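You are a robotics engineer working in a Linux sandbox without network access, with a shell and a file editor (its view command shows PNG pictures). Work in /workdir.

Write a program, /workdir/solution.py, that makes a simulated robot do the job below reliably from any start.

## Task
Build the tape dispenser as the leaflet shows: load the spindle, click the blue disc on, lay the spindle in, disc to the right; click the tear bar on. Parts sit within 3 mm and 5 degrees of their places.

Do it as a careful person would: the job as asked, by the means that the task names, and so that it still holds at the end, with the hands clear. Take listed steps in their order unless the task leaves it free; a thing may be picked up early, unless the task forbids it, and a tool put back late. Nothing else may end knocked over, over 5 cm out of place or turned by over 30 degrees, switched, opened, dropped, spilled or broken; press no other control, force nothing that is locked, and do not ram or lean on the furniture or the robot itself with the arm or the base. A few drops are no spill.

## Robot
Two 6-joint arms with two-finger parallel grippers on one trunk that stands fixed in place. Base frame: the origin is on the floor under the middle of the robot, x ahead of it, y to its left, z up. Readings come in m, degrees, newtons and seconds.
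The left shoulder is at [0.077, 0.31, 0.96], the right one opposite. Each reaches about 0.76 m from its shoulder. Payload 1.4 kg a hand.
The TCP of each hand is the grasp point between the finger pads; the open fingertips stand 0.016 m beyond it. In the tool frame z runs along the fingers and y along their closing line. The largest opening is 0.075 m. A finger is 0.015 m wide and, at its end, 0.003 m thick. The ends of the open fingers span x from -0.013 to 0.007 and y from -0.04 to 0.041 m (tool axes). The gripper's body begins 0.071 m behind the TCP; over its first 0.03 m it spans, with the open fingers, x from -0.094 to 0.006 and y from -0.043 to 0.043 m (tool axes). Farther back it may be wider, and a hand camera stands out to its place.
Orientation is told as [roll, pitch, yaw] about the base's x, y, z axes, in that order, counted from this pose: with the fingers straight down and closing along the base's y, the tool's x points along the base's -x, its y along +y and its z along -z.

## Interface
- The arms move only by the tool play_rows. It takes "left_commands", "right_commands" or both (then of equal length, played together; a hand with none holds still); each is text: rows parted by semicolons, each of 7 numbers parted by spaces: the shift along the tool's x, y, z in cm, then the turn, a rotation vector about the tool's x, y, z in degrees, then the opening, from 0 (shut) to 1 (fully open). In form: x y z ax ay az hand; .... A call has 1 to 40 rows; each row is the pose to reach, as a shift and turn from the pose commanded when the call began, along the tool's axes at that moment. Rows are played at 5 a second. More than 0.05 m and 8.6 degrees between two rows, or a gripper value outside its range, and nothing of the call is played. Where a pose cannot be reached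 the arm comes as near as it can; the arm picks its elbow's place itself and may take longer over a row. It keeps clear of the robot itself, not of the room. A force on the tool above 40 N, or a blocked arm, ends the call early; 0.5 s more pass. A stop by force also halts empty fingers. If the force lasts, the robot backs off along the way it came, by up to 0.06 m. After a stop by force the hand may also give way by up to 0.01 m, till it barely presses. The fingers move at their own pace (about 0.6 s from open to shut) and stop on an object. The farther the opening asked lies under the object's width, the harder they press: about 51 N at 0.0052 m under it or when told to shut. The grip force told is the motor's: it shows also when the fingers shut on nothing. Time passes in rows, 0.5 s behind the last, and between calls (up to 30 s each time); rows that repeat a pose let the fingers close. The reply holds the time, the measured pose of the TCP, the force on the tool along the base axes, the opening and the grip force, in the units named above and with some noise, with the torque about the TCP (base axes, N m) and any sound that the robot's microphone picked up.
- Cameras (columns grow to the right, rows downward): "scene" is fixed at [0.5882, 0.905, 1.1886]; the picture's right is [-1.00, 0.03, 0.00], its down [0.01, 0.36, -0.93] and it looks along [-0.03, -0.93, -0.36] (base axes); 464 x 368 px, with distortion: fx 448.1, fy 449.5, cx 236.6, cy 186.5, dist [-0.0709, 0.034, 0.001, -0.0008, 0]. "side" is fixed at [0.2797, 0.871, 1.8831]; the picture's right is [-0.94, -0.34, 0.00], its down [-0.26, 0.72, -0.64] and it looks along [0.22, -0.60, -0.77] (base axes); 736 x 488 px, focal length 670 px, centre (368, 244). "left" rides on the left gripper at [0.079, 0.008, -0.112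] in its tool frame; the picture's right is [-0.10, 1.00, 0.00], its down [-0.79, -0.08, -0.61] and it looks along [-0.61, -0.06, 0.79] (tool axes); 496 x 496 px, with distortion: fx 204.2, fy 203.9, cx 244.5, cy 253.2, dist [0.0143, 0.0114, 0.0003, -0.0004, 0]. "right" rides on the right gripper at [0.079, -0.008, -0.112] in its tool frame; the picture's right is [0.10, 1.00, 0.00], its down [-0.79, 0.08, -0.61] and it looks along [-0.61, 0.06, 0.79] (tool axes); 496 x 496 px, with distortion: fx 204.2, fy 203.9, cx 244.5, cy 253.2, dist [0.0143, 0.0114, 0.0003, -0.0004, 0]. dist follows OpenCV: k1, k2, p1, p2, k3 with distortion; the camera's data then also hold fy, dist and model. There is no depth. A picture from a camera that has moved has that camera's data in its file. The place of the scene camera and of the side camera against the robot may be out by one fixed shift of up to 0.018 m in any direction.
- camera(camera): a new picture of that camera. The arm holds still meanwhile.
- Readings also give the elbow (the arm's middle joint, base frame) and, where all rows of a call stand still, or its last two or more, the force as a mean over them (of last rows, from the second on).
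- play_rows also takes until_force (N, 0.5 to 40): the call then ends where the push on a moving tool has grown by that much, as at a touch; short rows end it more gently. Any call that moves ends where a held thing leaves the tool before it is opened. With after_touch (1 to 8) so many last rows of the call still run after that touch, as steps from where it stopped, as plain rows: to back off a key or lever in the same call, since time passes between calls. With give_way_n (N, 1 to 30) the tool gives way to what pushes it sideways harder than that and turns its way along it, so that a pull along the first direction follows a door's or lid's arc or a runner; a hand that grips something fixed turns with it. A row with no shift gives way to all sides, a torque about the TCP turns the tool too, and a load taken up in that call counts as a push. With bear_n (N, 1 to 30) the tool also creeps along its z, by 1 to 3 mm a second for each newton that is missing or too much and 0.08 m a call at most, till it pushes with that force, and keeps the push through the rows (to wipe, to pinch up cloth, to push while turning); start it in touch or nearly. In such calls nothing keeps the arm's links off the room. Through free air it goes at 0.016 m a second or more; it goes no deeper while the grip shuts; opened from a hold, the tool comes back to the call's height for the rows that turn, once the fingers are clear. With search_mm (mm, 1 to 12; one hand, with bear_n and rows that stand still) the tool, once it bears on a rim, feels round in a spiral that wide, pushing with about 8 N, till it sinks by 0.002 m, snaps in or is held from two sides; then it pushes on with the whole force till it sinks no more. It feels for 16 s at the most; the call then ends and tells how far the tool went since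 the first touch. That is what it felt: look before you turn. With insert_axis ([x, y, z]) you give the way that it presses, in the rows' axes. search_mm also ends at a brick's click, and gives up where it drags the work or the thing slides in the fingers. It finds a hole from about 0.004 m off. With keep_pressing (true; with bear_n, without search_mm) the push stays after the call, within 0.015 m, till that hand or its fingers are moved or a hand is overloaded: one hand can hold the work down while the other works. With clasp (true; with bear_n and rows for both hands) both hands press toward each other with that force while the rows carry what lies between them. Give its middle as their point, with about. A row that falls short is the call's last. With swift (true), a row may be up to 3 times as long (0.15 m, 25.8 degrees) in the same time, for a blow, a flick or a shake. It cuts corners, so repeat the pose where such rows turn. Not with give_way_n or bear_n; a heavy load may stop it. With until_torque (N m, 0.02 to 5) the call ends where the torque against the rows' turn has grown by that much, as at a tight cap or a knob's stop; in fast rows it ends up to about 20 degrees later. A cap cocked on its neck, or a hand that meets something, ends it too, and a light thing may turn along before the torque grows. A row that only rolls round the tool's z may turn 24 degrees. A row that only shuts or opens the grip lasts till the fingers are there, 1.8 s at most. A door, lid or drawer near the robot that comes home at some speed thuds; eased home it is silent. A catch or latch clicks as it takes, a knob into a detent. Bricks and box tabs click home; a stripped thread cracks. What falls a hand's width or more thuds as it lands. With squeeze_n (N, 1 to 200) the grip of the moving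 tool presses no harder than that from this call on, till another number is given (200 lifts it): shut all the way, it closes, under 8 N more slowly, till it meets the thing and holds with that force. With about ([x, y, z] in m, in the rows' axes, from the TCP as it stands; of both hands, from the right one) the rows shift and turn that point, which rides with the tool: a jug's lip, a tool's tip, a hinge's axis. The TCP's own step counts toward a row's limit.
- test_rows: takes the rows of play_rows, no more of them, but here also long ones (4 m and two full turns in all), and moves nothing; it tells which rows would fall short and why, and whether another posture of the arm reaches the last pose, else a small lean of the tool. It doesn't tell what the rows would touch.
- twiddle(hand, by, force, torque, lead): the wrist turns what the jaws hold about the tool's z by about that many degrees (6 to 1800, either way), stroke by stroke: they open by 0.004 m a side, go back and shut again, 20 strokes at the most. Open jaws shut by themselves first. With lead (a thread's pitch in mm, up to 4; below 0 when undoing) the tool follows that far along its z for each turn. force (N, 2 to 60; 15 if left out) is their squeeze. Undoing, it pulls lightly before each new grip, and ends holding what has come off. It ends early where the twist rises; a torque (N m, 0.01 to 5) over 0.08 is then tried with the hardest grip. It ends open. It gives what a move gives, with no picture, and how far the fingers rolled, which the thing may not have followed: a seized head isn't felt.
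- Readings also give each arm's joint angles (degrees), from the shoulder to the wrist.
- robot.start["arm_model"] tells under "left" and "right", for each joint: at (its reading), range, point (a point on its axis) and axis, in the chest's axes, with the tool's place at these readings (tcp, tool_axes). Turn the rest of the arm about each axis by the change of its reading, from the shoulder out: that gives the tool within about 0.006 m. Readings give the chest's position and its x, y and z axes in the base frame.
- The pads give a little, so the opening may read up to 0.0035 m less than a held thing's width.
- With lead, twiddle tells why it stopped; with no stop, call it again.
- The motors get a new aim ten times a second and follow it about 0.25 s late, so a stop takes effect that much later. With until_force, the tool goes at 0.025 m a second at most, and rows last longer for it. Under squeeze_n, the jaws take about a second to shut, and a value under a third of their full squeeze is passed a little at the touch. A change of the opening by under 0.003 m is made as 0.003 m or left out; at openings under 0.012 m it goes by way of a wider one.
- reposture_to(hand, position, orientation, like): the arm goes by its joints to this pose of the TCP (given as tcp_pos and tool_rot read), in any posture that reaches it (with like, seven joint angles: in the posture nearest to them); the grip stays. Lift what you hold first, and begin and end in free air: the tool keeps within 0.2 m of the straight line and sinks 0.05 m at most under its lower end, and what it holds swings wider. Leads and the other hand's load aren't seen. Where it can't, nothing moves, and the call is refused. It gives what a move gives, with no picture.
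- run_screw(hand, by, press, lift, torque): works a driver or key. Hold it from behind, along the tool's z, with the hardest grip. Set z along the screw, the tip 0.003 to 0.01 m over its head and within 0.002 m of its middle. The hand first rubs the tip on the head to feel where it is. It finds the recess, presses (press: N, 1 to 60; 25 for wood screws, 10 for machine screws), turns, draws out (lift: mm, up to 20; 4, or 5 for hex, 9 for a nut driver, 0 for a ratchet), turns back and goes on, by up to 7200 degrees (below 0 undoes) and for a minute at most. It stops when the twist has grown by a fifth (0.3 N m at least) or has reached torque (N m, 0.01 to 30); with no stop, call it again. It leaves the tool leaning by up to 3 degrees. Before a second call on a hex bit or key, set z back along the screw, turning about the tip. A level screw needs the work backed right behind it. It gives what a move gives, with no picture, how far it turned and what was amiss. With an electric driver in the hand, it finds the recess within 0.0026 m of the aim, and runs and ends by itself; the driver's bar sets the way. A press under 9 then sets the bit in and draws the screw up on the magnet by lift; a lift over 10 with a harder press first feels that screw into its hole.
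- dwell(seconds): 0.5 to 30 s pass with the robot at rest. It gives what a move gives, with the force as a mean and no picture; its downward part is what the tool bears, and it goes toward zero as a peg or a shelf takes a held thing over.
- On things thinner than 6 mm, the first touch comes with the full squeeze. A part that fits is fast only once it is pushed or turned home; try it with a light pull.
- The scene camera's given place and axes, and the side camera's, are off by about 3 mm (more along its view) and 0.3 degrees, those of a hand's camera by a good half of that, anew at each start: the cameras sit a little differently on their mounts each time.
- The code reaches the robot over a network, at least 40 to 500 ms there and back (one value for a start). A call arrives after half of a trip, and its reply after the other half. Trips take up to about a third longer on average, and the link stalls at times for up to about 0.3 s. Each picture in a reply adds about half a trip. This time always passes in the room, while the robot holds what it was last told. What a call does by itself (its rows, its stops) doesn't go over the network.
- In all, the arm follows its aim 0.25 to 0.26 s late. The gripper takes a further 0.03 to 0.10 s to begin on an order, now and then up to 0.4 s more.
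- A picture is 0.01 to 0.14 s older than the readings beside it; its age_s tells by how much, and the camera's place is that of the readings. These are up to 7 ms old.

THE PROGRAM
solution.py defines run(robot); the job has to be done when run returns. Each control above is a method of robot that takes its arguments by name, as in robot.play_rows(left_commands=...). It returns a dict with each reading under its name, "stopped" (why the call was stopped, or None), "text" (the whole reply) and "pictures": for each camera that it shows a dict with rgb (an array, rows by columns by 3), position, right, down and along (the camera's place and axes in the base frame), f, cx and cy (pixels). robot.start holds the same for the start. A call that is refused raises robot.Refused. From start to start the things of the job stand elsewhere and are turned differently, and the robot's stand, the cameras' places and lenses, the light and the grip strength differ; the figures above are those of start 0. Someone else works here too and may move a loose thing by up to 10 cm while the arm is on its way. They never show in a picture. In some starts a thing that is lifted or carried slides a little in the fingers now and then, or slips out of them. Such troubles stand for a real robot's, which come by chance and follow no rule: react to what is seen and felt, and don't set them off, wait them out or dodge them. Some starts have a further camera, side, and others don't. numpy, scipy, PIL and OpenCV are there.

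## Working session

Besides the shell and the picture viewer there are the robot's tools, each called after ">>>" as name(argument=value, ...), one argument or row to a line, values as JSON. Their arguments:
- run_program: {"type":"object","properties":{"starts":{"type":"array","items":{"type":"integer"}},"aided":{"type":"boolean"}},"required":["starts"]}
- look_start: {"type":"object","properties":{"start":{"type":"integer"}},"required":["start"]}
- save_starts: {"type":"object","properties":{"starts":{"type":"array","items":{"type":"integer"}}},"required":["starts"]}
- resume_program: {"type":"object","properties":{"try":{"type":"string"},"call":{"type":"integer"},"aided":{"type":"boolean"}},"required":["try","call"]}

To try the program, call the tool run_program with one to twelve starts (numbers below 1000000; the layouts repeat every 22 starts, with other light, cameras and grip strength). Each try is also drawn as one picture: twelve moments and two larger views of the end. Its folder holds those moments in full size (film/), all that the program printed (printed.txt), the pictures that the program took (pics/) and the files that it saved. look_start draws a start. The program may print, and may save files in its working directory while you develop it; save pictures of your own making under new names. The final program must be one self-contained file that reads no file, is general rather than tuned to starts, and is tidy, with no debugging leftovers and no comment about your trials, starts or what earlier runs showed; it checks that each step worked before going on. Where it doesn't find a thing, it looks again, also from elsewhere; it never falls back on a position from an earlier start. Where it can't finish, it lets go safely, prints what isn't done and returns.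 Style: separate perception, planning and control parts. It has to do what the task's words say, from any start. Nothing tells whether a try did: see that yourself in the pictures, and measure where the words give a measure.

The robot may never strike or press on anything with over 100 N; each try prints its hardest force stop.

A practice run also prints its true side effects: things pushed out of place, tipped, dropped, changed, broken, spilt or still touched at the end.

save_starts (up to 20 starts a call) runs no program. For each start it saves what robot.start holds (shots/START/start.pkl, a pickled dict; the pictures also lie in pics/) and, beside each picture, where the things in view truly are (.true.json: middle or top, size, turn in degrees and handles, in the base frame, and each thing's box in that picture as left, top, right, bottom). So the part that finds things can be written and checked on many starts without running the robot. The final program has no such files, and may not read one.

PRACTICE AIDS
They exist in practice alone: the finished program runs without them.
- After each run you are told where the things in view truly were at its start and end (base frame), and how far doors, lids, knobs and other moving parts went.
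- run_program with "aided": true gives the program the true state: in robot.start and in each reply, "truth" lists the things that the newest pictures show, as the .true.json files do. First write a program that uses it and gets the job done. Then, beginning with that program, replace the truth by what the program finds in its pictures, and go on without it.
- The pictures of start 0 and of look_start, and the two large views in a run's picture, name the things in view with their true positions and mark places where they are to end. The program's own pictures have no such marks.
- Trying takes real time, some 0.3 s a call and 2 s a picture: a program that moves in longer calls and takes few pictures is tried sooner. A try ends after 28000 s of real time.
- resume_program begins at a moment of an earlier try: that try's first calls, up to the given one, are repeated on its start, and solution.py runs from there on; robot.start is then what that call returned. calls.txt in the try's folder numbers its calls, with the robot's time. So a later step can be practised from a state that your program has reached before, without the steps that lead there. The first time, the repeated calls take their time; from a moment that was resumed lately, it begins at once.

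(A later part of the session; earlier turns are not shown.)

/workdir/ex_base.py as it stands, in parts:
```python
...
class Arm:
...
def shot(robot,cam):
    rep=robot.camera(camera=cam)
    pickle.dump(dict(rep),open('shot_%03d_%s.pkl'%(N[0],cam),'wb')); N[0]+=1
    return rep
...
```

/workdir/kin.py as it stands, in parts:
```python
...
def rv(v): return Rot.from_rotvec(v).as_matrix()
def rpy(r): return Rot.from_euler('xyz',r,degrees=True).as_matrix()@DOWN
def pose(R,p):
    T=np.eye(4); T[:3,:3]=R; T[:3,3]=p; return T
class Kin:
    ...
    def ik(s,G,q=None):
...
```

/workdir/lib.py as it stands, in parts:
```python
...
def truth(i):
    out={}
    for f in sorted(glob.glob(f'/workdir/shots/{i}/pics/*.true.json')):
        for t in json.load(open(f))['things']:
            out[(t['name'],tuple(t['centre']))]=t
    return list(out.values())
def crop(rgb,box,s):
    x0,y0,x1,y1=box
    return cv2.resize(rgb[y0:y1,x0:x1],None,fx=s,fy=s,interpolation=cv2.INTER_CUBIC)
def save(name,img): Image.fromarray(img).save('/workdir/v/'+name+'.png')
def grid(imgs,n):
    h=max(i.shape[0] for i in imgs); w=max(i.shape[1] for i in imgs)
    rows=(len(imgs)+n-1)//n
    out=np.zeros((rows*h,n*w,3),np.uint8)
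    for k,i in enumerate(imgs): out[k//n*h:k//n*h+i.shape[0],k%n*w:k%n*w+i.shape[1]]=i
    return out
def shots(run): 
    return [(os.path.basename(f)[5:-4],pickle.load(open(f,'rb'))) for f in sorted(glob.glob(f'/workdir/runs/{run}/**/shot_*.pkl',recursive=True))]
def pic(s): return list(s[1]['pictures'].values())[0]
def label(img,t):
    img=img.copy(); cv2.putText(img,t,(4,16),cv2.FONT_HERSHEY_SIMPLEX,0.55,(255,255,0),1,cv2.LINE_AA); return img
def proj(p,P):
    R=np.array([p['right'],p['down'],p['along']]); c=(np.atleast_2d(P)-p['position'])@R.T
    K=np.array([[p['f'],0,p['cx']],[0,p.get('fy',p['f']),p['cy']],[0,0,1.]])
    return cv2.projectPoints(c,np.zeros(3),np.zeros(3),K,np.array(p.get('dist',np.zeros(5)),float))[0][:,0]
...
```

View /workdir/v/a.png

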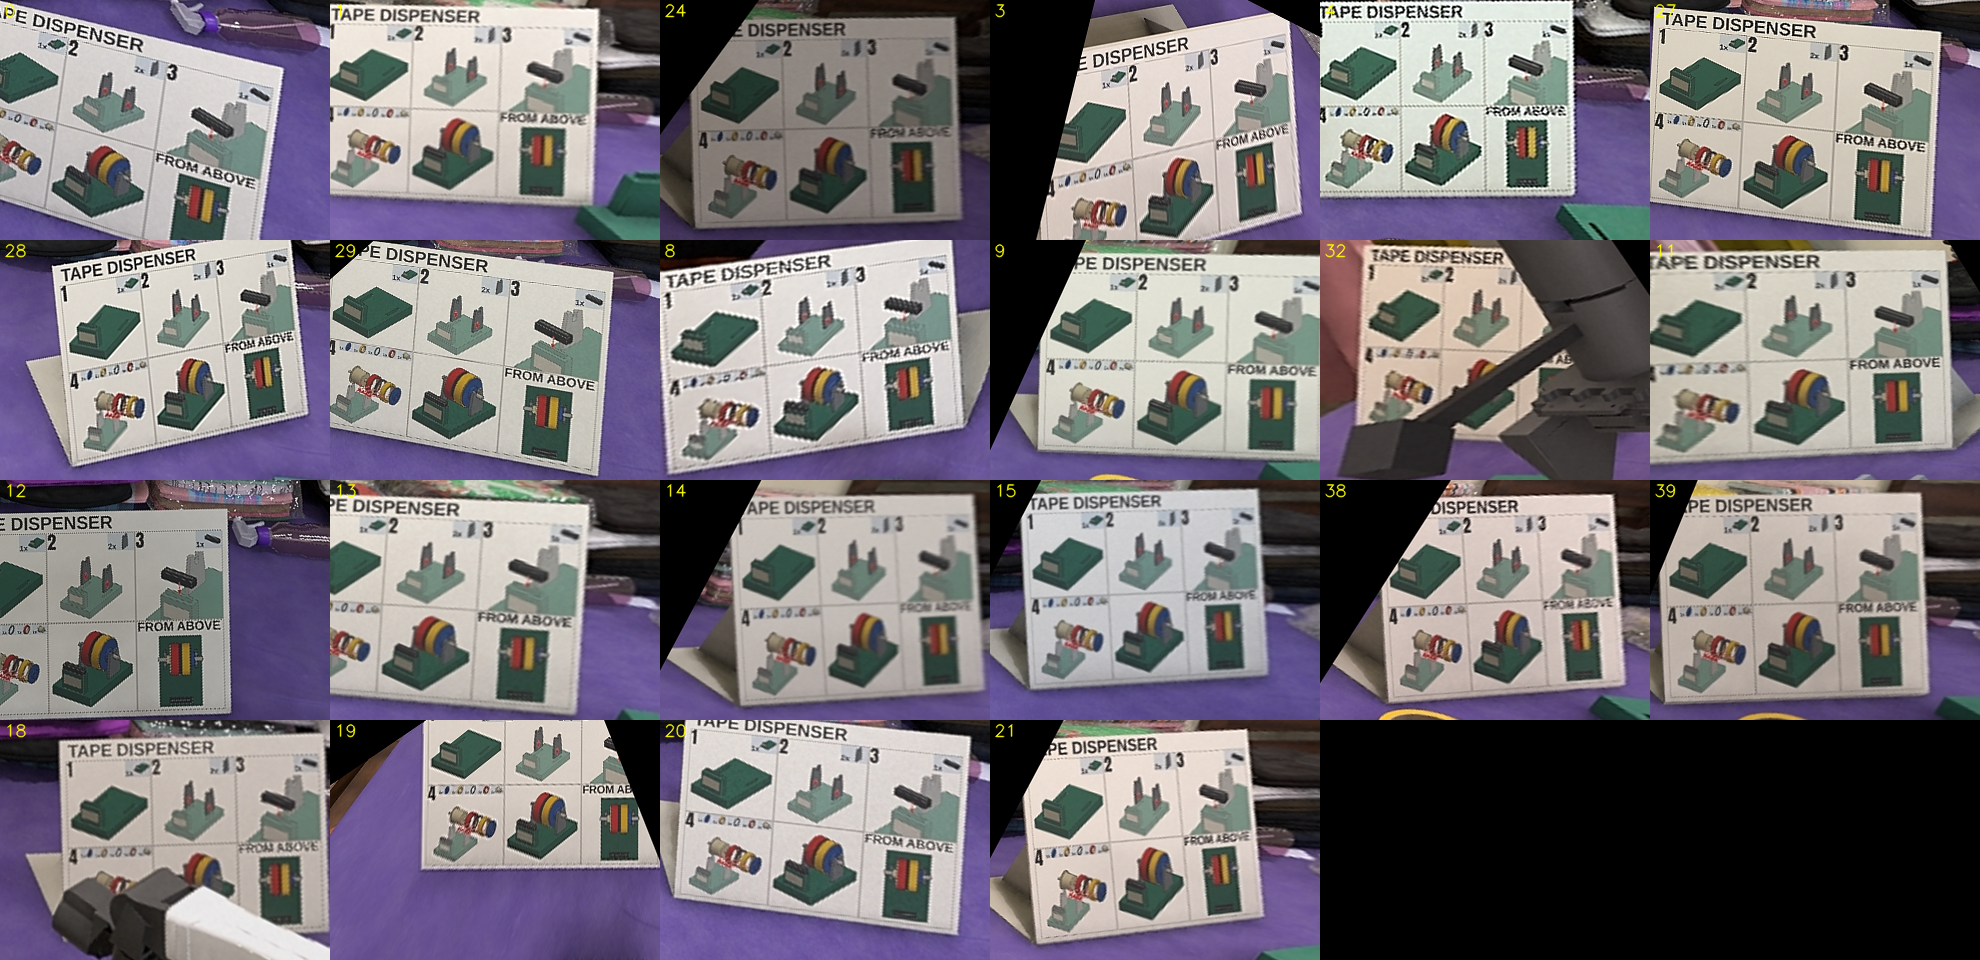

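View /workdir/v/b.png

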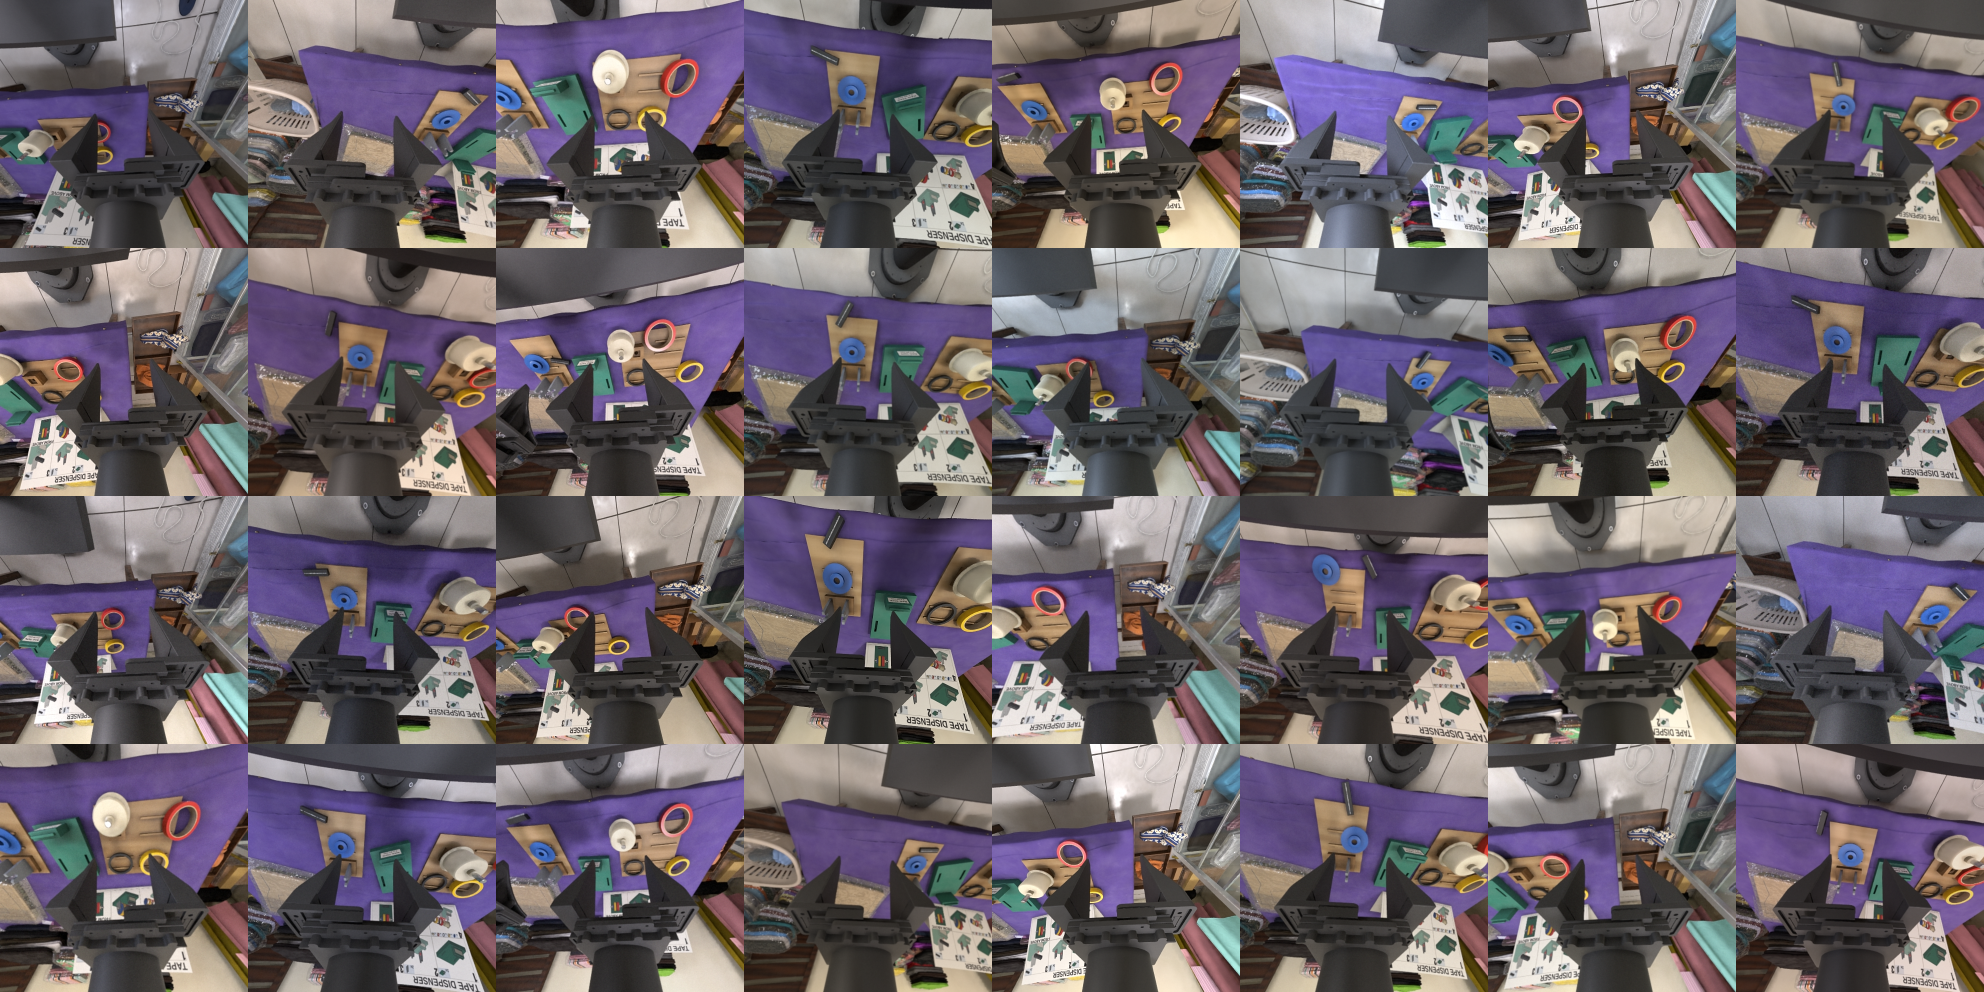

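```bash
mkdir -p /workdir/m; cd /workdir/m; cat > core.py <<'E'
import numpy as np, cv2, sys
from scipy.spatial.transform import Rotation as Rot
sys.path.insert(0,'/workdir')
from lib import *
from kin import *
MM=1e-3
CLOTH,WOOD,GREEN,BLUE,RED,YELLOW,CREAM,BLACK,GREY,STEEL,HAND=range(11)
def inv(T): return pose(T[:3,:3].T,-T[:3,:3].T@T[:3,3])
def apply(T,P): return P@T[:3,:3].T+T[:3,3]
def Rz(d): return rv([0,0,np.radians(d)])
class Shape:
    def __init__(s): s.solids=[]; s.lines=[]; s.circles=[]; s.walls=[]
    def _add(s,prim,colour):
        if colour is None: s.solids[-1][2].append(prim)
        else: s.solids.append((prim,colour,[]))
        return s
    def prism(s,outline,lo,hi,colour=None,axis=2,edges=True):
        o=np.array(outline,float)*MM; o2=np.roll(o,-1,0); lo*=MM; hi*=MM
        n=(o2-o)[:,::-1]*[1,-1]; n/=np.linalg.norm(n,axis=1)[:,None]; n*=np.sign(np.sum(n*(o-o.mean(0)),1))[:,None]
        N=np.r_[np.insert(n,axis,0,1),np.insert(np.zeros((2,2)),axis,[-1,1],1)]
        a,b,c,d=[np.insert(p,axis,h,1) for h in (lo,hi) for p in (o,o2)]
        if edges: s.lines+=list(np.stack([np.r_[a,c,a],np.r_[b,d,c]],1))
        return s._add((N,np.r_[np.sum(n*o,1),-lo,hi]),colour)
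    def box(s,x,y,dx,dy,lo,hi,colour=None,edges=True):
        return s.prism([(x+i*dx/2,y+j*dy/2) for i,j in ((-1,-1),(1,-1),(1,1),(-1,1))],lo,hi,colour,2,edges)
    def cyl(s,d,lo,hi,colour=None,at=(0,0),edges=True):
        x,y=np.array(at)*MM; r=d/2*MM
        if edges:
            s.circles+=[(x,y,lo*MM,r),(x,y,hi*MM,r)]
            if colour is not None: s.walls.append((x,y,r,lo*MM,hi*MM))
        return s._add((x,y,r,lo*MM,hi*MM),colour)
    @staticmethod
    def span(prim,o,d):
        with np.errstate(divide='ignore',invalid='ignore'):
            if len(prim)==2:
                k=d@prim[0].T; t=(prim[1]-prim[0]@o)/k
                return np.where(k<0,t,-9).max(1),np.where(k>=0,t,9).min(1)
            x,y,r,lo,hi=prim; c=o[:2]-(x,y); a=np.sum(d[:,:2]**2,1); b=d[:,:2]@c
            w=b*b-a*(c@c-r*r); q=np.sqrt(np.maximum(w,0)); z=(np.array([[lo],[hi]])-o[2])/d[:,2]
            return np.where(w>0,np.maximum((-b-q)/a,z.min(0)),9),np.minimum((-b+q)/a,z.max(0))
    def cast(s,o,d):
        best=np.full(len(d),9.); col=np.full(len(d),-1)
        for prim,colour,holes in s.solids:
            t0,t1=s.span(prim,o,d)
            for h in holes:
                h0,h1=s.span(h,o,d); t0=np.where((h0<=t0+1e-6)&(h1>t0),h1,t0)
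            hit=(t0<t1-1e-6)&(t0>0)&(t0<best); best[hit]=t0[hit]; col[hit]=colour
        return best,col
    def edges(s,eye):
        L=list(s.lines)
        for x,y,r,lo,hi in s.walls:
            v=eye[:2]-(x,y); a=np.arccos(min(1,r/np.linalg.norm(v)))
            for t in np.arctan2(v[1],v[0])+np.array([-a,a]):
                p=(x+r*np.cos(t),y+r*np.sin(t)); L.append(np.array([(*p,lo),(*p,hi)]))
        return np.array(L).reshape(-1,2,3),np.array(s.circles).reshape(-1,4)
    def plan(s,eye,step):
        L,C=s.edges(eye)
        n=np.r_[np.linalg.norm(L[:,1]-L[:,0],axis=1),2*np.pi*C[:,3]]; n=np.round(n/step).astype(int)
        idx=np.repeat(np.arange(len(n)),n); fr=(np.arange(len(idx))-np.repeat(np.cumsum(n)-n,n)+.5)/n[idx]
        return idx,fr
    def points(s,eye,idx,fr):
        L,C=s.edges(eye); P=np.zeros((len(idx),3)); D=P.copy(); m=idx<len(L)
        l=L[idx[m]]; D[m]=l[:,1]-l[:,0]; P[m]=l[:,0]+fr[m,None]*D[m]
        c=C[idx[~m]-len(L)]; a=2*np.pi*fr[~m]
        P[~m]=c[:,:3]+c[:,3:]*np.c_[np.cos(a),np.sin(a),0*a]; D[~m]=np.c_[-np.sin(a),np.cos(a),0*a]
        return P,D/np.linalg.norm(D,axis=1)[:,None]
class View:
    def __init__(s,p,name='',rep=None):
        s.name=name; s.rep=rep
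        s.T=pose(Rot.from_matrix(np.array([p['right'],p['down'],p['along']]).T).as_matrix(),p['position']); s.T0=s.T.copy()
        s.K=np.array([[p['f'],0,p['cx']],[0,p.get('fy',p['f']),p['cy']],[0,0,1.]]); s.dist=np.array(p.get('dist',np.zeros(5)),float)
        s.raw=p['rgb']; s.h,s.w=s.raw.shape[:2]
        mx,my=cv2.initUndistortRectifyMap(s.K,s.dist,None,s.K,(s.w,s.h),cv2.CV_32FC1)
        s.rgb=cv2.remap(s.raw.astype('f4'),mx,my,cv2.INTER_CUBIC,borderMode=cv2.BORDER_REPLICATE)
        s.f=s.K[[0,1],[0,1]]; s.c=s.K[:2,2]
    def proj(s,P,T=None):
        c=apply(inv(s.T if T is None else T),P); return c[:,:2]/c[:,2:]*s.f+s.c,c[:,2]
    def rays(s,uv):
        d=np.c_[(uv-s.c)/s.f,np.ones(len(uv))]@s.T[:3,:3].T; return d/np.linalg.norm(d,axis=1)[:,None]
    def plane(s,uv,z):
        d=s.rays(np.atleast_2d(np.array(uv,float))); return s.T[:3,3]+d*((z-s.T[2,3])/d[:,2])[:,None]
def cast(things,o,d):
    best=np.where(d[:,2]<-1e-3,(0.7495-o[2])/np.minimum(d[:,2],-1e-3),9.); col=np.zeros(len(d),int)
    for sh,T in things:
        t,c=sh.cast(apply(inv(T),o),d@T[:3,:3]); m=t<best; best[m]=t[m]; col[m]=c[m]
    return best,col
def sample(v,things,k,step=2.5):
    sh,T=things[k]; o=v.T[:3,3]; eye=apply(inv(T),o)
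    idx,fr=sh.plan(eye,step*np.linalg.norm(eye)/v.f[0]); P,D=sh.points(eye,idx,fr); W=apply(T,P)
    uv,z=v.proj(W); t=v.proj(W+1e-4*D@T[:3,:3].T)[0]-uv; n=t[:,::-1]*[1,-1]/np.linalg.norm(t,axis=1)[:,None]
    ok=(z>0.03)&(uv>4).all(1)&(uv<[v.w-5,v.h-5]).all(1)
    idx,fr,W,uv,n=idx[ok],fr[ok],W[ok],uv[ok],n[ok]; r=np.linalg.norm(W-o,axis=1)
    ts=[cast(things,o,v.rays(uv+e*n)) for e in (-0.02,0.02)]
    ok=(np.maximum(ts[0][0],ts[1][0])>r-0.0004)&(np.minimum(abs(ts[0][0]-r),abs(ts[1][0]-r))<0.001)
    idx,fr,W,uv,n=idx[ok],fr[ok],W[ok],uv[ok],n[ok]
    a,b=[cast(things,o,v.rays(uv+e*n))[1] for e in (-1.5,1.5)]
    return dict(idx=idx,fr=fr,W=W,uv=uv,n=n,a=a,b=b,eye=eye)
def overlay(v,things,box=None,s=1):
    box=box or (0,0,v.w,v.h); im=np.clip(crop(v.rgb,box,s),0,255).astype('u1')
    for k in range(len(things)):
        e=sample(v,things,k,1.5 if s>2 else 2.5)
        for p,a,b in zip((e['uv']-box[:2]+.5)*s-.5,e['a'],e['b']):
            if a!=HAND and b!=HAND or things[k][0].solids[0][1]==HAND: cv2.circle(im,tuple(np.round(p*8).astype(int)),5,(0,255,255) if a!=b else (255,0,255),-1,cv2.LINE_AA,3)
    return label(im,v.name)
E
cat > shapes.py <<'E'
from core import *
D=dict(bh=28,px=-84,pdx=22,pdy=74,ph=88,rdx=6,rdy=60,rx=-84,sx=30,sy=52,sdx=57,sdy=9,sd=8,
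 hx=70,hdx=72,hdy=90,ar=25,ardy=100,arw=5, kd=50,kh=43.5,kp=25,kpd=10,kho=12,
 pt=20,pk=30,pn=5.5,pc=9,pcz=7,pnz=22,
 dt=4,dh=40,dho=17, ri=76.5,rc=81,si=76.5,
 f0=36,f1=40,dr=75,d1=99,bo=16,b1=113,pin=10,sq=24,s0=26, th=12)
def build(D):
    g=type('g',(),D); S={}
    S['base']=Shape().box(0,0,210,132,0,g.bh,GREEN).box(g.sx,g.sy,g.sdx,g.sdy,g.sd,g.bh).box(g.sx,-g.sy,g.sdx,g.sdy,g.sd,g.bh).box(g.px,0,g.pdx,g.pdy,g.bh,g.ph,GREEN).box(g.rx,0,g.rdx,g.rdy,g.ph,97,GREEN)
    S['A']=Shape().box(0,0,240,150,0,8,WOOD).box(g.hx,0,g.hdx,g.hdy,8,24,WOOD)
    S['B']=Shape().box(0,0,250,240,0,8,WOOD).box(-60,-60,g.kd,g.kd,8,g.kh,WOOD).box(-60,-60,g.kp,g.kp,g.kh-g.kpd,g.kh).cyl(g.kho,8,g.kh-g.kpd,at=(-60,-60))
    S['plate']=Shape().prism([(-28,0),(28,0),(28,g.pk),(g.pt,93),(-g.pt,93),(-28,g.pk)],-4,4,GREY,1).prism([(-g.pc,93),(g.pc,93),(g.pn,93-g.pcz),(-g.pn,93-g.pcz)],-4,4,None,1).prism([(-g.pn,93-g.pcz),(g.pn,93-g.pcz),(g.pn,93-g.pnz),(-g.pn,93-g.pnz)],-4,4,None,1)
    S['disc']=Shape().cyl(90,0,g.dt,BLUE).cyl(g.dho,0,g.dt,edges=False).cyl(g.dh,g.dt,14,BLUE).cyl(g.dho,0,14)
    for n,c in (('red',RED),('yellow',YELLOW)): S[n]=Shape().cyl(97,-12,12,c).cyl(g.rc,-12,12).cyl(g.rc,-12,12,WOOD,edges=False).cyl(g.ri,-12,12)
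    S['spacer']=Shape().cyl(92,-5,5,BLACK).cyl(g.si,-5,5)
    S['spindle']=Shape().cyl(g.pin,0,g.s0,STEEL).box(0,0,g.sq,g.sq,g.s0,g.f0,CREAM).cyl(90,g.f0,g.f1,CREAM).cyl(g.dr,g.f1,g.d1,CREAM).cyl(g.bo,g.d1,g.b1,CREAM).cyl(g.pin,g.b1,139,STEEL)
    S['bar']=Shape().box(0,0,18,70,0,g.th,BLACK)
    return S
NAMES={'dispenser base':('base',.0485),'side plate board':('A',.012),'tape roll board':('B',.022),'side plate':('plate',.0465),'blue end disc':('disc',.007),'red tape roll':('red',0),'yellow tape roll':('yellow',0),'spacer ring':('spacer',0),'tape spindle':('spindle',.0695),'tear bar':('bar',.0075)}
def from_truth(tr):
    out=[]
    for t in tr:
        if t['name'] in NAMES:
            n,h=NAMES[t['name']]; out.append([n,pose(Rz(t['yaw']+90),np.array(t['centre'])-[0,0,h])])
    return out
E
python3 -c "
from shapes import *
S=build(D); th=from_truth(truth(0)); things=[(S[n],T) for n,T in th]
sh=dict(shots('004_start0'))
V=[View(list(sh[k]['pictures'].values())[0],k) for k in ('007_right','013_right','009_right','018_right','020_left','023_left')]
save('a',grid([overlay(v,things,(0,20,496,340),1.3) for v in V],3))
"
```

```text
(no output)
```

View /workdir/v/a.png

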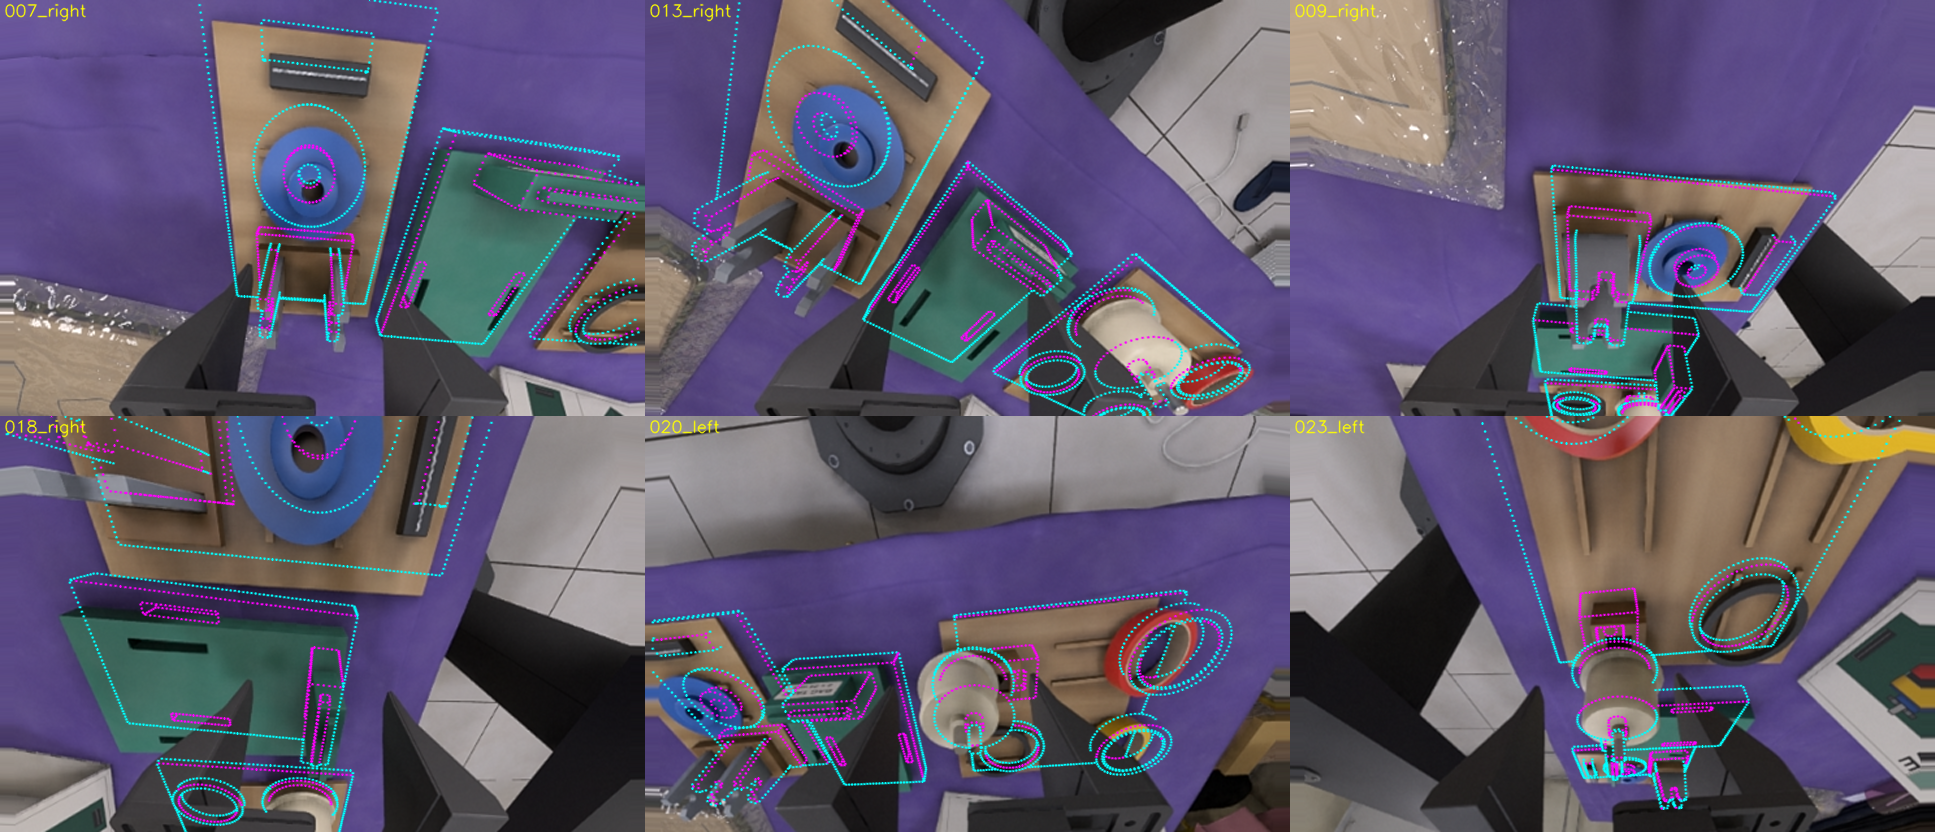

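```bash
cd /workdir; cat > ex2.py <<'E'
def run(robot):
    L=Arm(robot,'left'); R=Arm(robot,'right')
    tr={}
    for t in robot.start['truth']: tr.setdefault(t['name'],np.array(t['centre']))
    def go(a,p,ori):
        G=pose(rpy(ori),p); q,e=a.kin.ik(G,a.q)
        if e>1e-3: print('unreachable',p,ori); return False
        a.go(G,hold=1); return True
    hl=L.cmd.copy(); hr=R.cmd.copy()
    b=tr['tear bar']
    for d,ori in (([0.0,0,0.03],[0,0,0]),([0.0,0,0.03],[0,-25,0]),([0.05,0,0.035],[0,10,0]),([0.11,0,0.07],[0,20,0]),([0,0,0.03],[0,0,80]),([0.04,0,0.03],[0,0,40])):
        if go(R,b+d,ori): shot(robot,'right')
    go(R,[0.3,-0.25,0.95],[0,0,0])
    for o in (1,0.66,0.33,0.12,0,1):
        R.open=o; R.go(R.cmd,hold=3); shot(robot,'right')
    go(L,[0.33,0.25,1.03],[0,0,0]); go(L,[0.33,0.08,1.0],[0,-30,0])
    for o in (1,0):
        L.open=o; L.go(L.cmd,hold=3); shot(robot,'left')
        for p,ori in (([0.3,-0.09,1.04],[0,-50,90]),([0.38,-0.07,1.04],[0,-50,115]),([0.22,-0.08,1.02],[0,-50,60])):
            if go(R,p,ori): shot(robot,'right')
        shot(robot,'side'); shot(robot,'scene')
    go(L,[0.33,0.1,1.0],[0,-30,-80])
    for o in (1,0):
        L.open=o; L.go(L.cmd,hold=3)
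        if go(R,[0.3,-0.07,1.02],[0,-50,80]): shot(robot,'right')
    print(robot.test_rows(right_commands='0 0 50 0 0 0 1;0 0 80 0 0 0 1'))
    print(R.rep['text'])
E
cat kin.py ex_base.py ex2.py > solution.py
```

```text
(no output)
```

>>> run_program(
  starts=[2],
  aided=true,
)

```text
start 2: the program ran to its end; ended at 54 s after 51 calls; force stops 0; side effects: none; picture: runs/005_start2/film.png
truly, at the start (base frame, m): dispenser base middle [0.413, 0.04, 0.798], turned -84.0 degrees; side plate middle [0.45, -0.137, 0.804], turned -93.0 degrees; side plate middle [0.448, -0.193, 0.804], turned -93.0 degrees; tape spindle middle [0.297, 0.199, 0.827], turned -82.0 degrees; red tape roll middle [0.333, 0.387, 0.772], turned -149.0 degrees; yellow tape roll middle [0.464, 0.326, 0.778], turned -89.0 degrees; spacer ring middle [0.466, 0.206, 0.771], turned -89.0 degrees; blue end disc middle [0.359, -0.161, 0.773], turned -93.0 degrees; tear bar middle [0.241, -0.186, 0.759], turned -93.0 degrees; tape roll board middle [0.4, 0.265, 0.772], turned -89.0 degrees; side plate board middle [0.379, -0.162, 0.762], turned -93.0 degrees; tape dispenser leaflet middle [0.711, 0.219, 0.883], turned -87.0 degrees; bagged beige trousers middle [0.652, -0.423, 0.779], turned -103.0 degrees; folded sarong middle [0.653, -0.424, 0.759], turned -103.0 degrees; open laundry bag middle [0.665, -0.427, 0.771]
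truly, at the end (base frame, m): dispenser base middle [0.413, 0.04, 0.798], turned -84.0 degrees; side plate middle [0.5, -0.136, 0.804], turned -90.0 degrees; side plate middle [0.499, -0.192, 0.804], turned -90.0 degrees; tape spindle middle [0.297, 0.199, 0.827], turned -82.0 degrees; red tape roll middle [0.333, 0.387, 0.772], turned -149.0 degrees; yellow tape roll middle [0.464, 0.326, 0.778], turned -89.0 degrees; spacer ring middle [0.466, 0.206, 0.771], turned -89.0 degrees; blue end disc middle [0.406, -0.164, 0.773], turned -91.0 degrees; tear bar middle [0.241, -0.186, 0.759], turned -93.0 degrees; side plate board middle [0.429, -0.165, 0.762], turned -90.0 degrees; tape roll board middle [0.4, 0.265, 0.772], turned -89.0 degrees; tape dispenser leaflet middle [0.711, 0.219, 0.883], turned -87.0 degrees
: -84.0, 'tilt': 0, 'foot_top_z': [0.75, 0.847]}, {'name': 'side plate', 'centre': [0.5, -0.136, 0.804], 'size': [0.008, 0.056, 0.093], 'yaw': -90.0, 'tilt': 0, 'foot_top_z': [0.758, 0.851]}, {'name': 'side plate', 'centre': [0.499, -0.192, 0.804], 'size': [0.008, 0.056, 0.093], 'yaw': -90.0, 'tilt': 0, 'foot_top_z': [0.758, 0.851]}, {'name': 'tape spindle', 'centre': [0.297, 0.199, 0.827], 'size': [0.09, 0.09, 0.139], 'yaw': -82.0, 'tilt': 0, 'foot_top_z': [0.758, 0.897]}, {'name': 'red tape roll', 'centre': [0.333, 0.387, 0.772], 'size': [0.097, 0.097, 0.024], 'yaw': -149.0, 'tilt': 12, 'foot_top_z': [0.747, 0.797]}, {'name': 'yellow tape roll', 'centre': [0.464, 0.326, 0.778], 'size': [0.097, 0.097, 0.024], 'yaw': -89.0, 'tilt': 0, 'foot_top_z': [0.766, 0.79]}, {'name': 'spacer ring', 'centre': [0.466, 0.206, 0.771], 'size': [0.092, 0.092, 0.01], 'yaw': -89.0, 'tilt': 0, 'foot_top_z': [0.766, 0.776]}, {'name': 'blue end disc', 'centre': [0.406, -0.164,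 0.773], 'size': [0.09, 0.09, 0.014], 'yaw': -91.0, 'tilt': 0, 'foot_top_z': [0.766, 0.78]}, {'name': 'tear bar', 'centre': [0.241, -0.186, 0.759], 'size': [0.07, 0.018, 0.015], 'yaw': -93.0, 'tilt': 90, 'foot_top_z': [0.75, 0.768]}, {'name': 'side plate board', 'centre': [0.429, -0.165, 0.762], 'size': [0.15, 0.24, 0.024], 'yaw': -90.0, 'tilt': 0, 'foot_top_z': [0.75, 0.774]}, {'name': 'tape roll board', 'centre': [0.4, 0.265, 0.772], 'size': [0.24, 0.25, 0.044], 'yaw': -89.0, 'tilt': 0, 'foot_top_z': [0.75, 0.793]}, {'name': 'tape dispenser leaflet', 'centre': [0.711, 0.219, 0.883], 'size': [0.42, 0.193, 0.265], 'yaw': -87.0, 'tilt': 0, 'foot_top_z': [0.75, 1.015]}], 'pictures': {}}
time_s: 53.7
left_tcp_pos: [0.331, 0.1002, 1.0]
left_tool_rot: [0.3, -30.1, -79.9]
left_contact_force: [-2.6, 1.1, -2.0]
left_mean force: [-3.16, 1.45, -2.31]
left_torque: [0.04, -0.04, 0.06]
left_opening: 0.0
left_gripper_force: 39.4
left_joint angles: [30.7, 1.4, 0.0, 99.8, 57.8, 67.9, -45.0]
left_elbow: [0.0831, 0.2861, 1.224]
right_tcp_pos: [0.3287, -0.0714, 1.0111]
right_tool_rot: [8.6, -48.5, 72.8]
right_contact_force: [-4.2, -0.6, -2.4]
right_mean force: [-3.63, -0.39, -1.59]
right_torque: [-0.05, -0.03, -0.08]
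right_opening: 0.075
right_gripper_force: 0.1
right_joint angles: [26.4, -3.3, 0.0, 108.8, 43.0, 50.3, -38.6]
right_elbow: [0.0641, -0.2982, 1.2241]
right joints allow a turn about the tool's z of: [160.0, -80.0]
chest position: [0.0, 0.0001, 0.96]
chest axes: [[1.0, 0.0, 0.0], [0.0, 1.0, 0.0], [0.0, 0.0, 1.0]]
```

```bash
cd /workdir; grep -a ' t ' runs/005_start2/printed.txt | head -8; grep -a unreach runs/005_start2/printed.txt; grep -a -o "'text': [^}]*" runs/005_start2/printed.txt | head -c 600; python3 -c "
from lib import *
S=shots('005_start2'); print([(s[0],s[1].get('right_opening'),[t['centre'] for t in s[1].get('truth',[]) if t['name']=='side plate board']) for s in S])
H=[s for s in S if 'left' in s[0] or 'right' in s[0]]
save('a',grid([label(pic(s)['rgb'][0:400],s[0]) for s in H[:6]+H[12:]],4))
"
```

```text
right t 2.4 goal [ 0.241 -0.186  0.789] err mm [ 0.2 -0.7  0.9] deg [0.1 0.6 0.8] F [-0.2, 0.3, 1.4] op 0.075  []
right t 4.2 goal [ 0.241 -0.186  0.789] err mm [-2.4 -1.3 -0.6] deg [-0.1  7.3  0.8] F [3.4, 0.8, -1.6] op 0.075  []
right t 6.3 goal [ 0.291 -0.186  0.794] err mm [ 3.2 -0.9 -6.5] deg [-0.4  5.2 -0.3] F [-3.8, 0.0, 1.6] op 0.075  []
right t 7.9 goal [ 0.351 -0.186  0.829] err mm [  7.9   0.6 -11.2] deg [-0.4  5.4 -0.2] F [-4.6, -1.2, 0.4] op 0.075  []
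right t 11.2 goal [ 0.241 -0.186  0.789] err mm [-0.2 -1.4  0.5] deg [-0.2  6.8 -0.9] F [4.1, 1.8, -0.6] op 0.075  []
right t 13.5 goal [ 0.281 -0.186  0.789] err mm [ 1.   0.6 -5.1] deg [0.9 5.9 0.7] F [-1.8, -0.7, 1.7] op 0.075  []
right t 15.6 goal [ 0.3  -0.25  0.95] err mm [ 20.6  -1.3 -10.5] deg [0.8 5.8 0.9] F [0.3, -0.1, -1.9] op 0.075  []
right t 17.0 goal [ 0.3  -0.25  0.95] err mm [20.2 -0.9 -9.3] deg [0.7 6.  0.6] F [-2.0, 1.0, -1.9] op 0.075  []
unreachable [0.38, -0.07, 1.04] [0, -50, 115]
unreachable [0.38, -0.07, 1.04] [0, -50, 115]
'text': 'right hand would fall short: row 1, 2 (row 1: the arm would meet the other arm; short by 0.303 m and 0.0 degrees; no clear posture reaches the last pose from here)', 'right hand would fall short': 'row 1, 2 (row 1: the arm would meet the other arm; short by 0.303 m and 0.0 degrees; no clear posture reaches the last pose from here)', 'truth': [{'name': 'dispenser base', 'centre': [0.413, 0.04, 0.798], 'size': [0.132, 0.21, 0.097], 'yaw': -84.0, 'tilt': 0, 'foot_top_z': [0.75, 0.847]
[('000_right', None, [[0.379, -0.162, 0.762]]), ('001_right', None, [[0.379, -0.162, 0.762]]), ('002_right', None, [[0.379, -0.162, 0.762]]), ('003_right', None, [[0.429, -0.165, 0.762]]), ('004_right', None, [[0.429, -0.165, 0.762]]), ('005_right', None, [[0.429, -0.165, 0.762]]), ('006_right', None, [[0.429, -0.165, 0.762]]), ('007_right', None, [[0.429, -0.165, 0.762]]), ('008_right', None, [[0.429, -0.165, 0.762]]), ('009_right', None, [[0.429, -0.165, 0.762]]), ('010_right', None, [[0.429, -0.165, 0.762]]), ('011_right', None, [[0.429, -0.165, 0.762]]), ('012_left', None, [[0.429, -0.165, 0.762]]), ('013_right', None, [[0.429, -0.165, 0.762]]), ('014_right', None, [[0.429, -0.165, 0.762]]), ('015_side', None, [[0.429, -0.165, 0.762]]),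 ('016_scene', None, [[0.429, -0.165, 0.762]]), ('017_left', None, [[0.429, -0.165, 0.762]]), ('018_right', None, [[0.429, -0.165, 0.762]]), ('019_right', None, [[0.429, -0.165, 0.762]]), ('020_side', None, [[0.429, -0.165, 0.762]]), ('021_scene', None, [[0.429, -0.165, 0.762]]), ('022_right', None, [[0.429, -0.165, 0.762]]), ('023_right', None, [[0.429, -0.165, 0.762]])]
```

View /workdir/v/a.png

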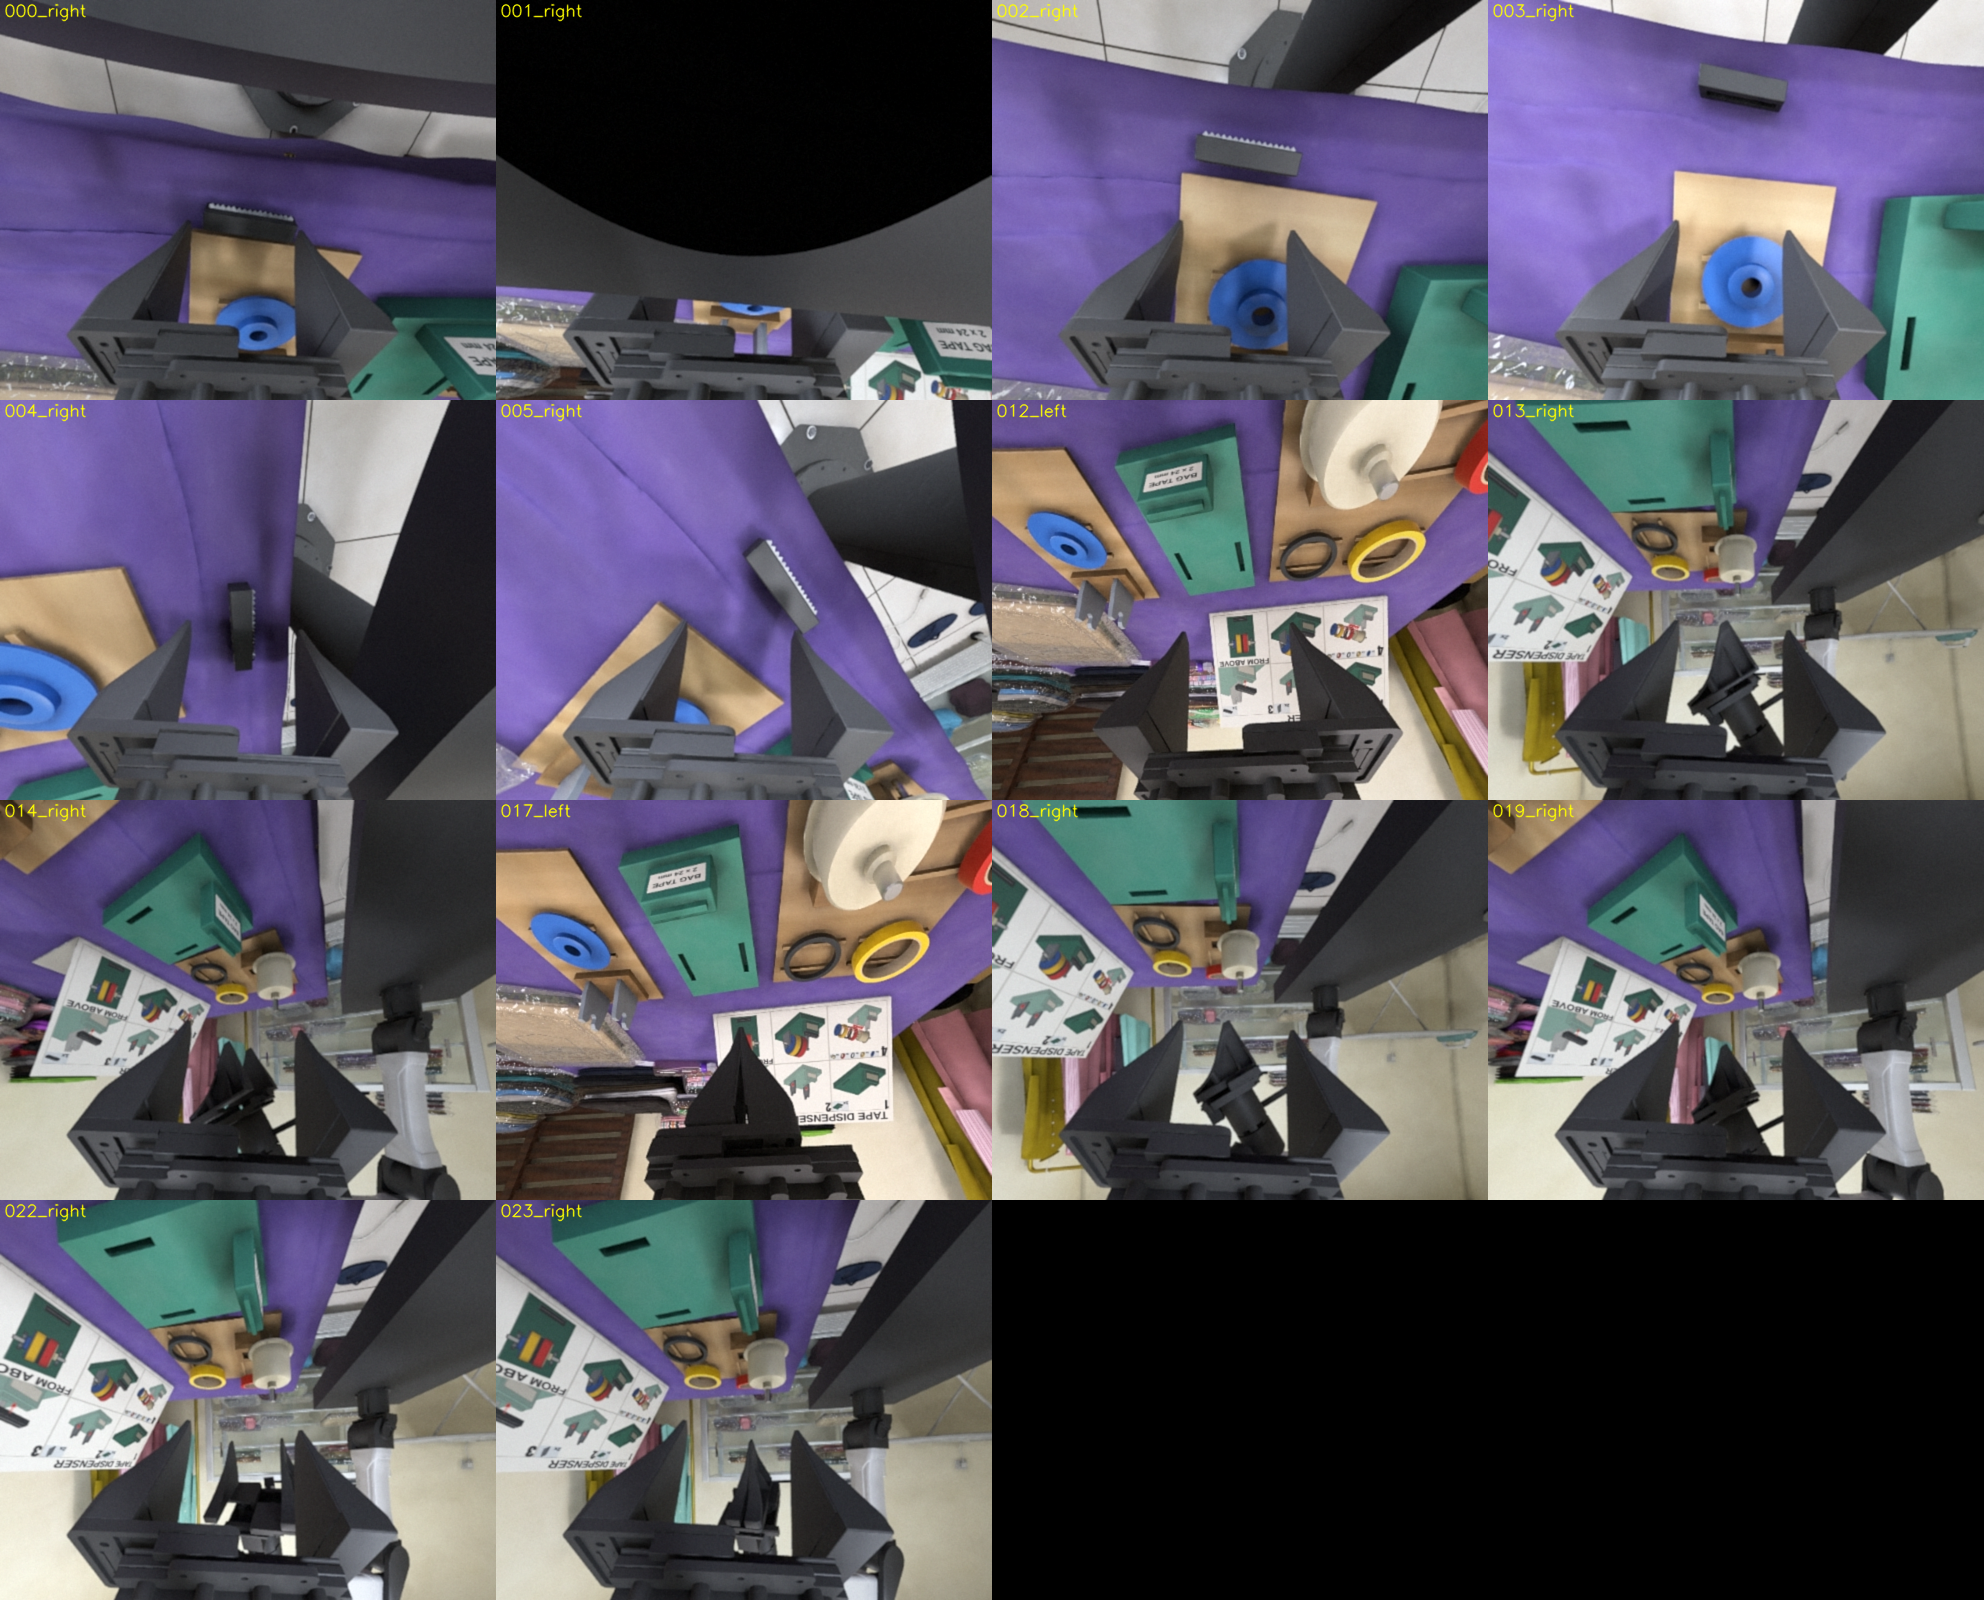

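```bash
cd /workdir/m; python3 -c "
from shapes import *
S=dict(shots('005_start2'))
def gridded(k,box,s):
    v=View(list(S[k]['pictures'].values())[0]); im=(255*(np.clip(crop(v.rgb,box,s),0,255)/255)**0.6).astype('u1')
    for x in range((box[0]+19)//20*20,box[2],20): cv2.putText(im,str(x),(int((x-box[0]+.5)*s)-10,12),0,0.4,(255,255,0)); cv2.line(im,(int((x-box[0]+.5)*s),14),(int((x-box[0]+.5)*s),24),(255,255,0))
    for y in range((box[1]+19)//20*20,box[3],20): cv2.putText(im,str(y),(12,int((y-box[1]+.5)*s)+4),0,0.4,(255,255,0)); cv2.line(im,(0,int((y-box[1]+.5)*s)),(10,int((y-box[1]+.5)*s)),(255,255,0))
    return im
save('a',grid([gridded('006_right',(50,200,420,430),2.6),gridded('008_right',(50,200,420,430),2.6),gridded('013_right',(185,205,310,370),4.5),gridded('022_right',(190,220,315,370),4.5)],2))
for k in ('006_right','012_left'): print({a:b for a,b in list(S[k]['pictures'].values())[0].items() if a!='rgb'}, list(S[k]))
"
```

```text
{'position': array([ 0.2541, -0.261 ,  1.0608]), 'right': array([-0.1064,  0.9941,  0.0212]), 'down': array([0.8465, 0.0794, 0.5265]), 'along': array([ 0.5217,  0.074 , -0.85  ]), 'f': 204.2, 'cx': 244.5, 'cy': 253.2, 'fy': 203.9, 'dist': array([ 0.0143,  0.0114,  0.0003, -0.0004,  0.    ]), 'model': 'radial', 'age_s': 0.02} ['stopped', 'text', 'taken', 'truth', 'pictures']
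{'position': array([0.2019, 0.0914, 1.0577]), 'right': array([0.0949, 0.9942, 0.0509]), 'down': array([ 0.3819, -0.0837,  0.9204]), 'along': array([ 0.9193, -0.0679, -0.3876]), 'f': 204.2, 'cx': 244.5, 'cy': 253.2, 'fy': 203.9, 'dist': array([ 0.0143,  0.0114,  0.0003, -0.0004,  0.    ]), 'model': 'radial', 'age_s': 0.043} ['stopped', 'text', 'taken', 'truth', 'pictures']
```

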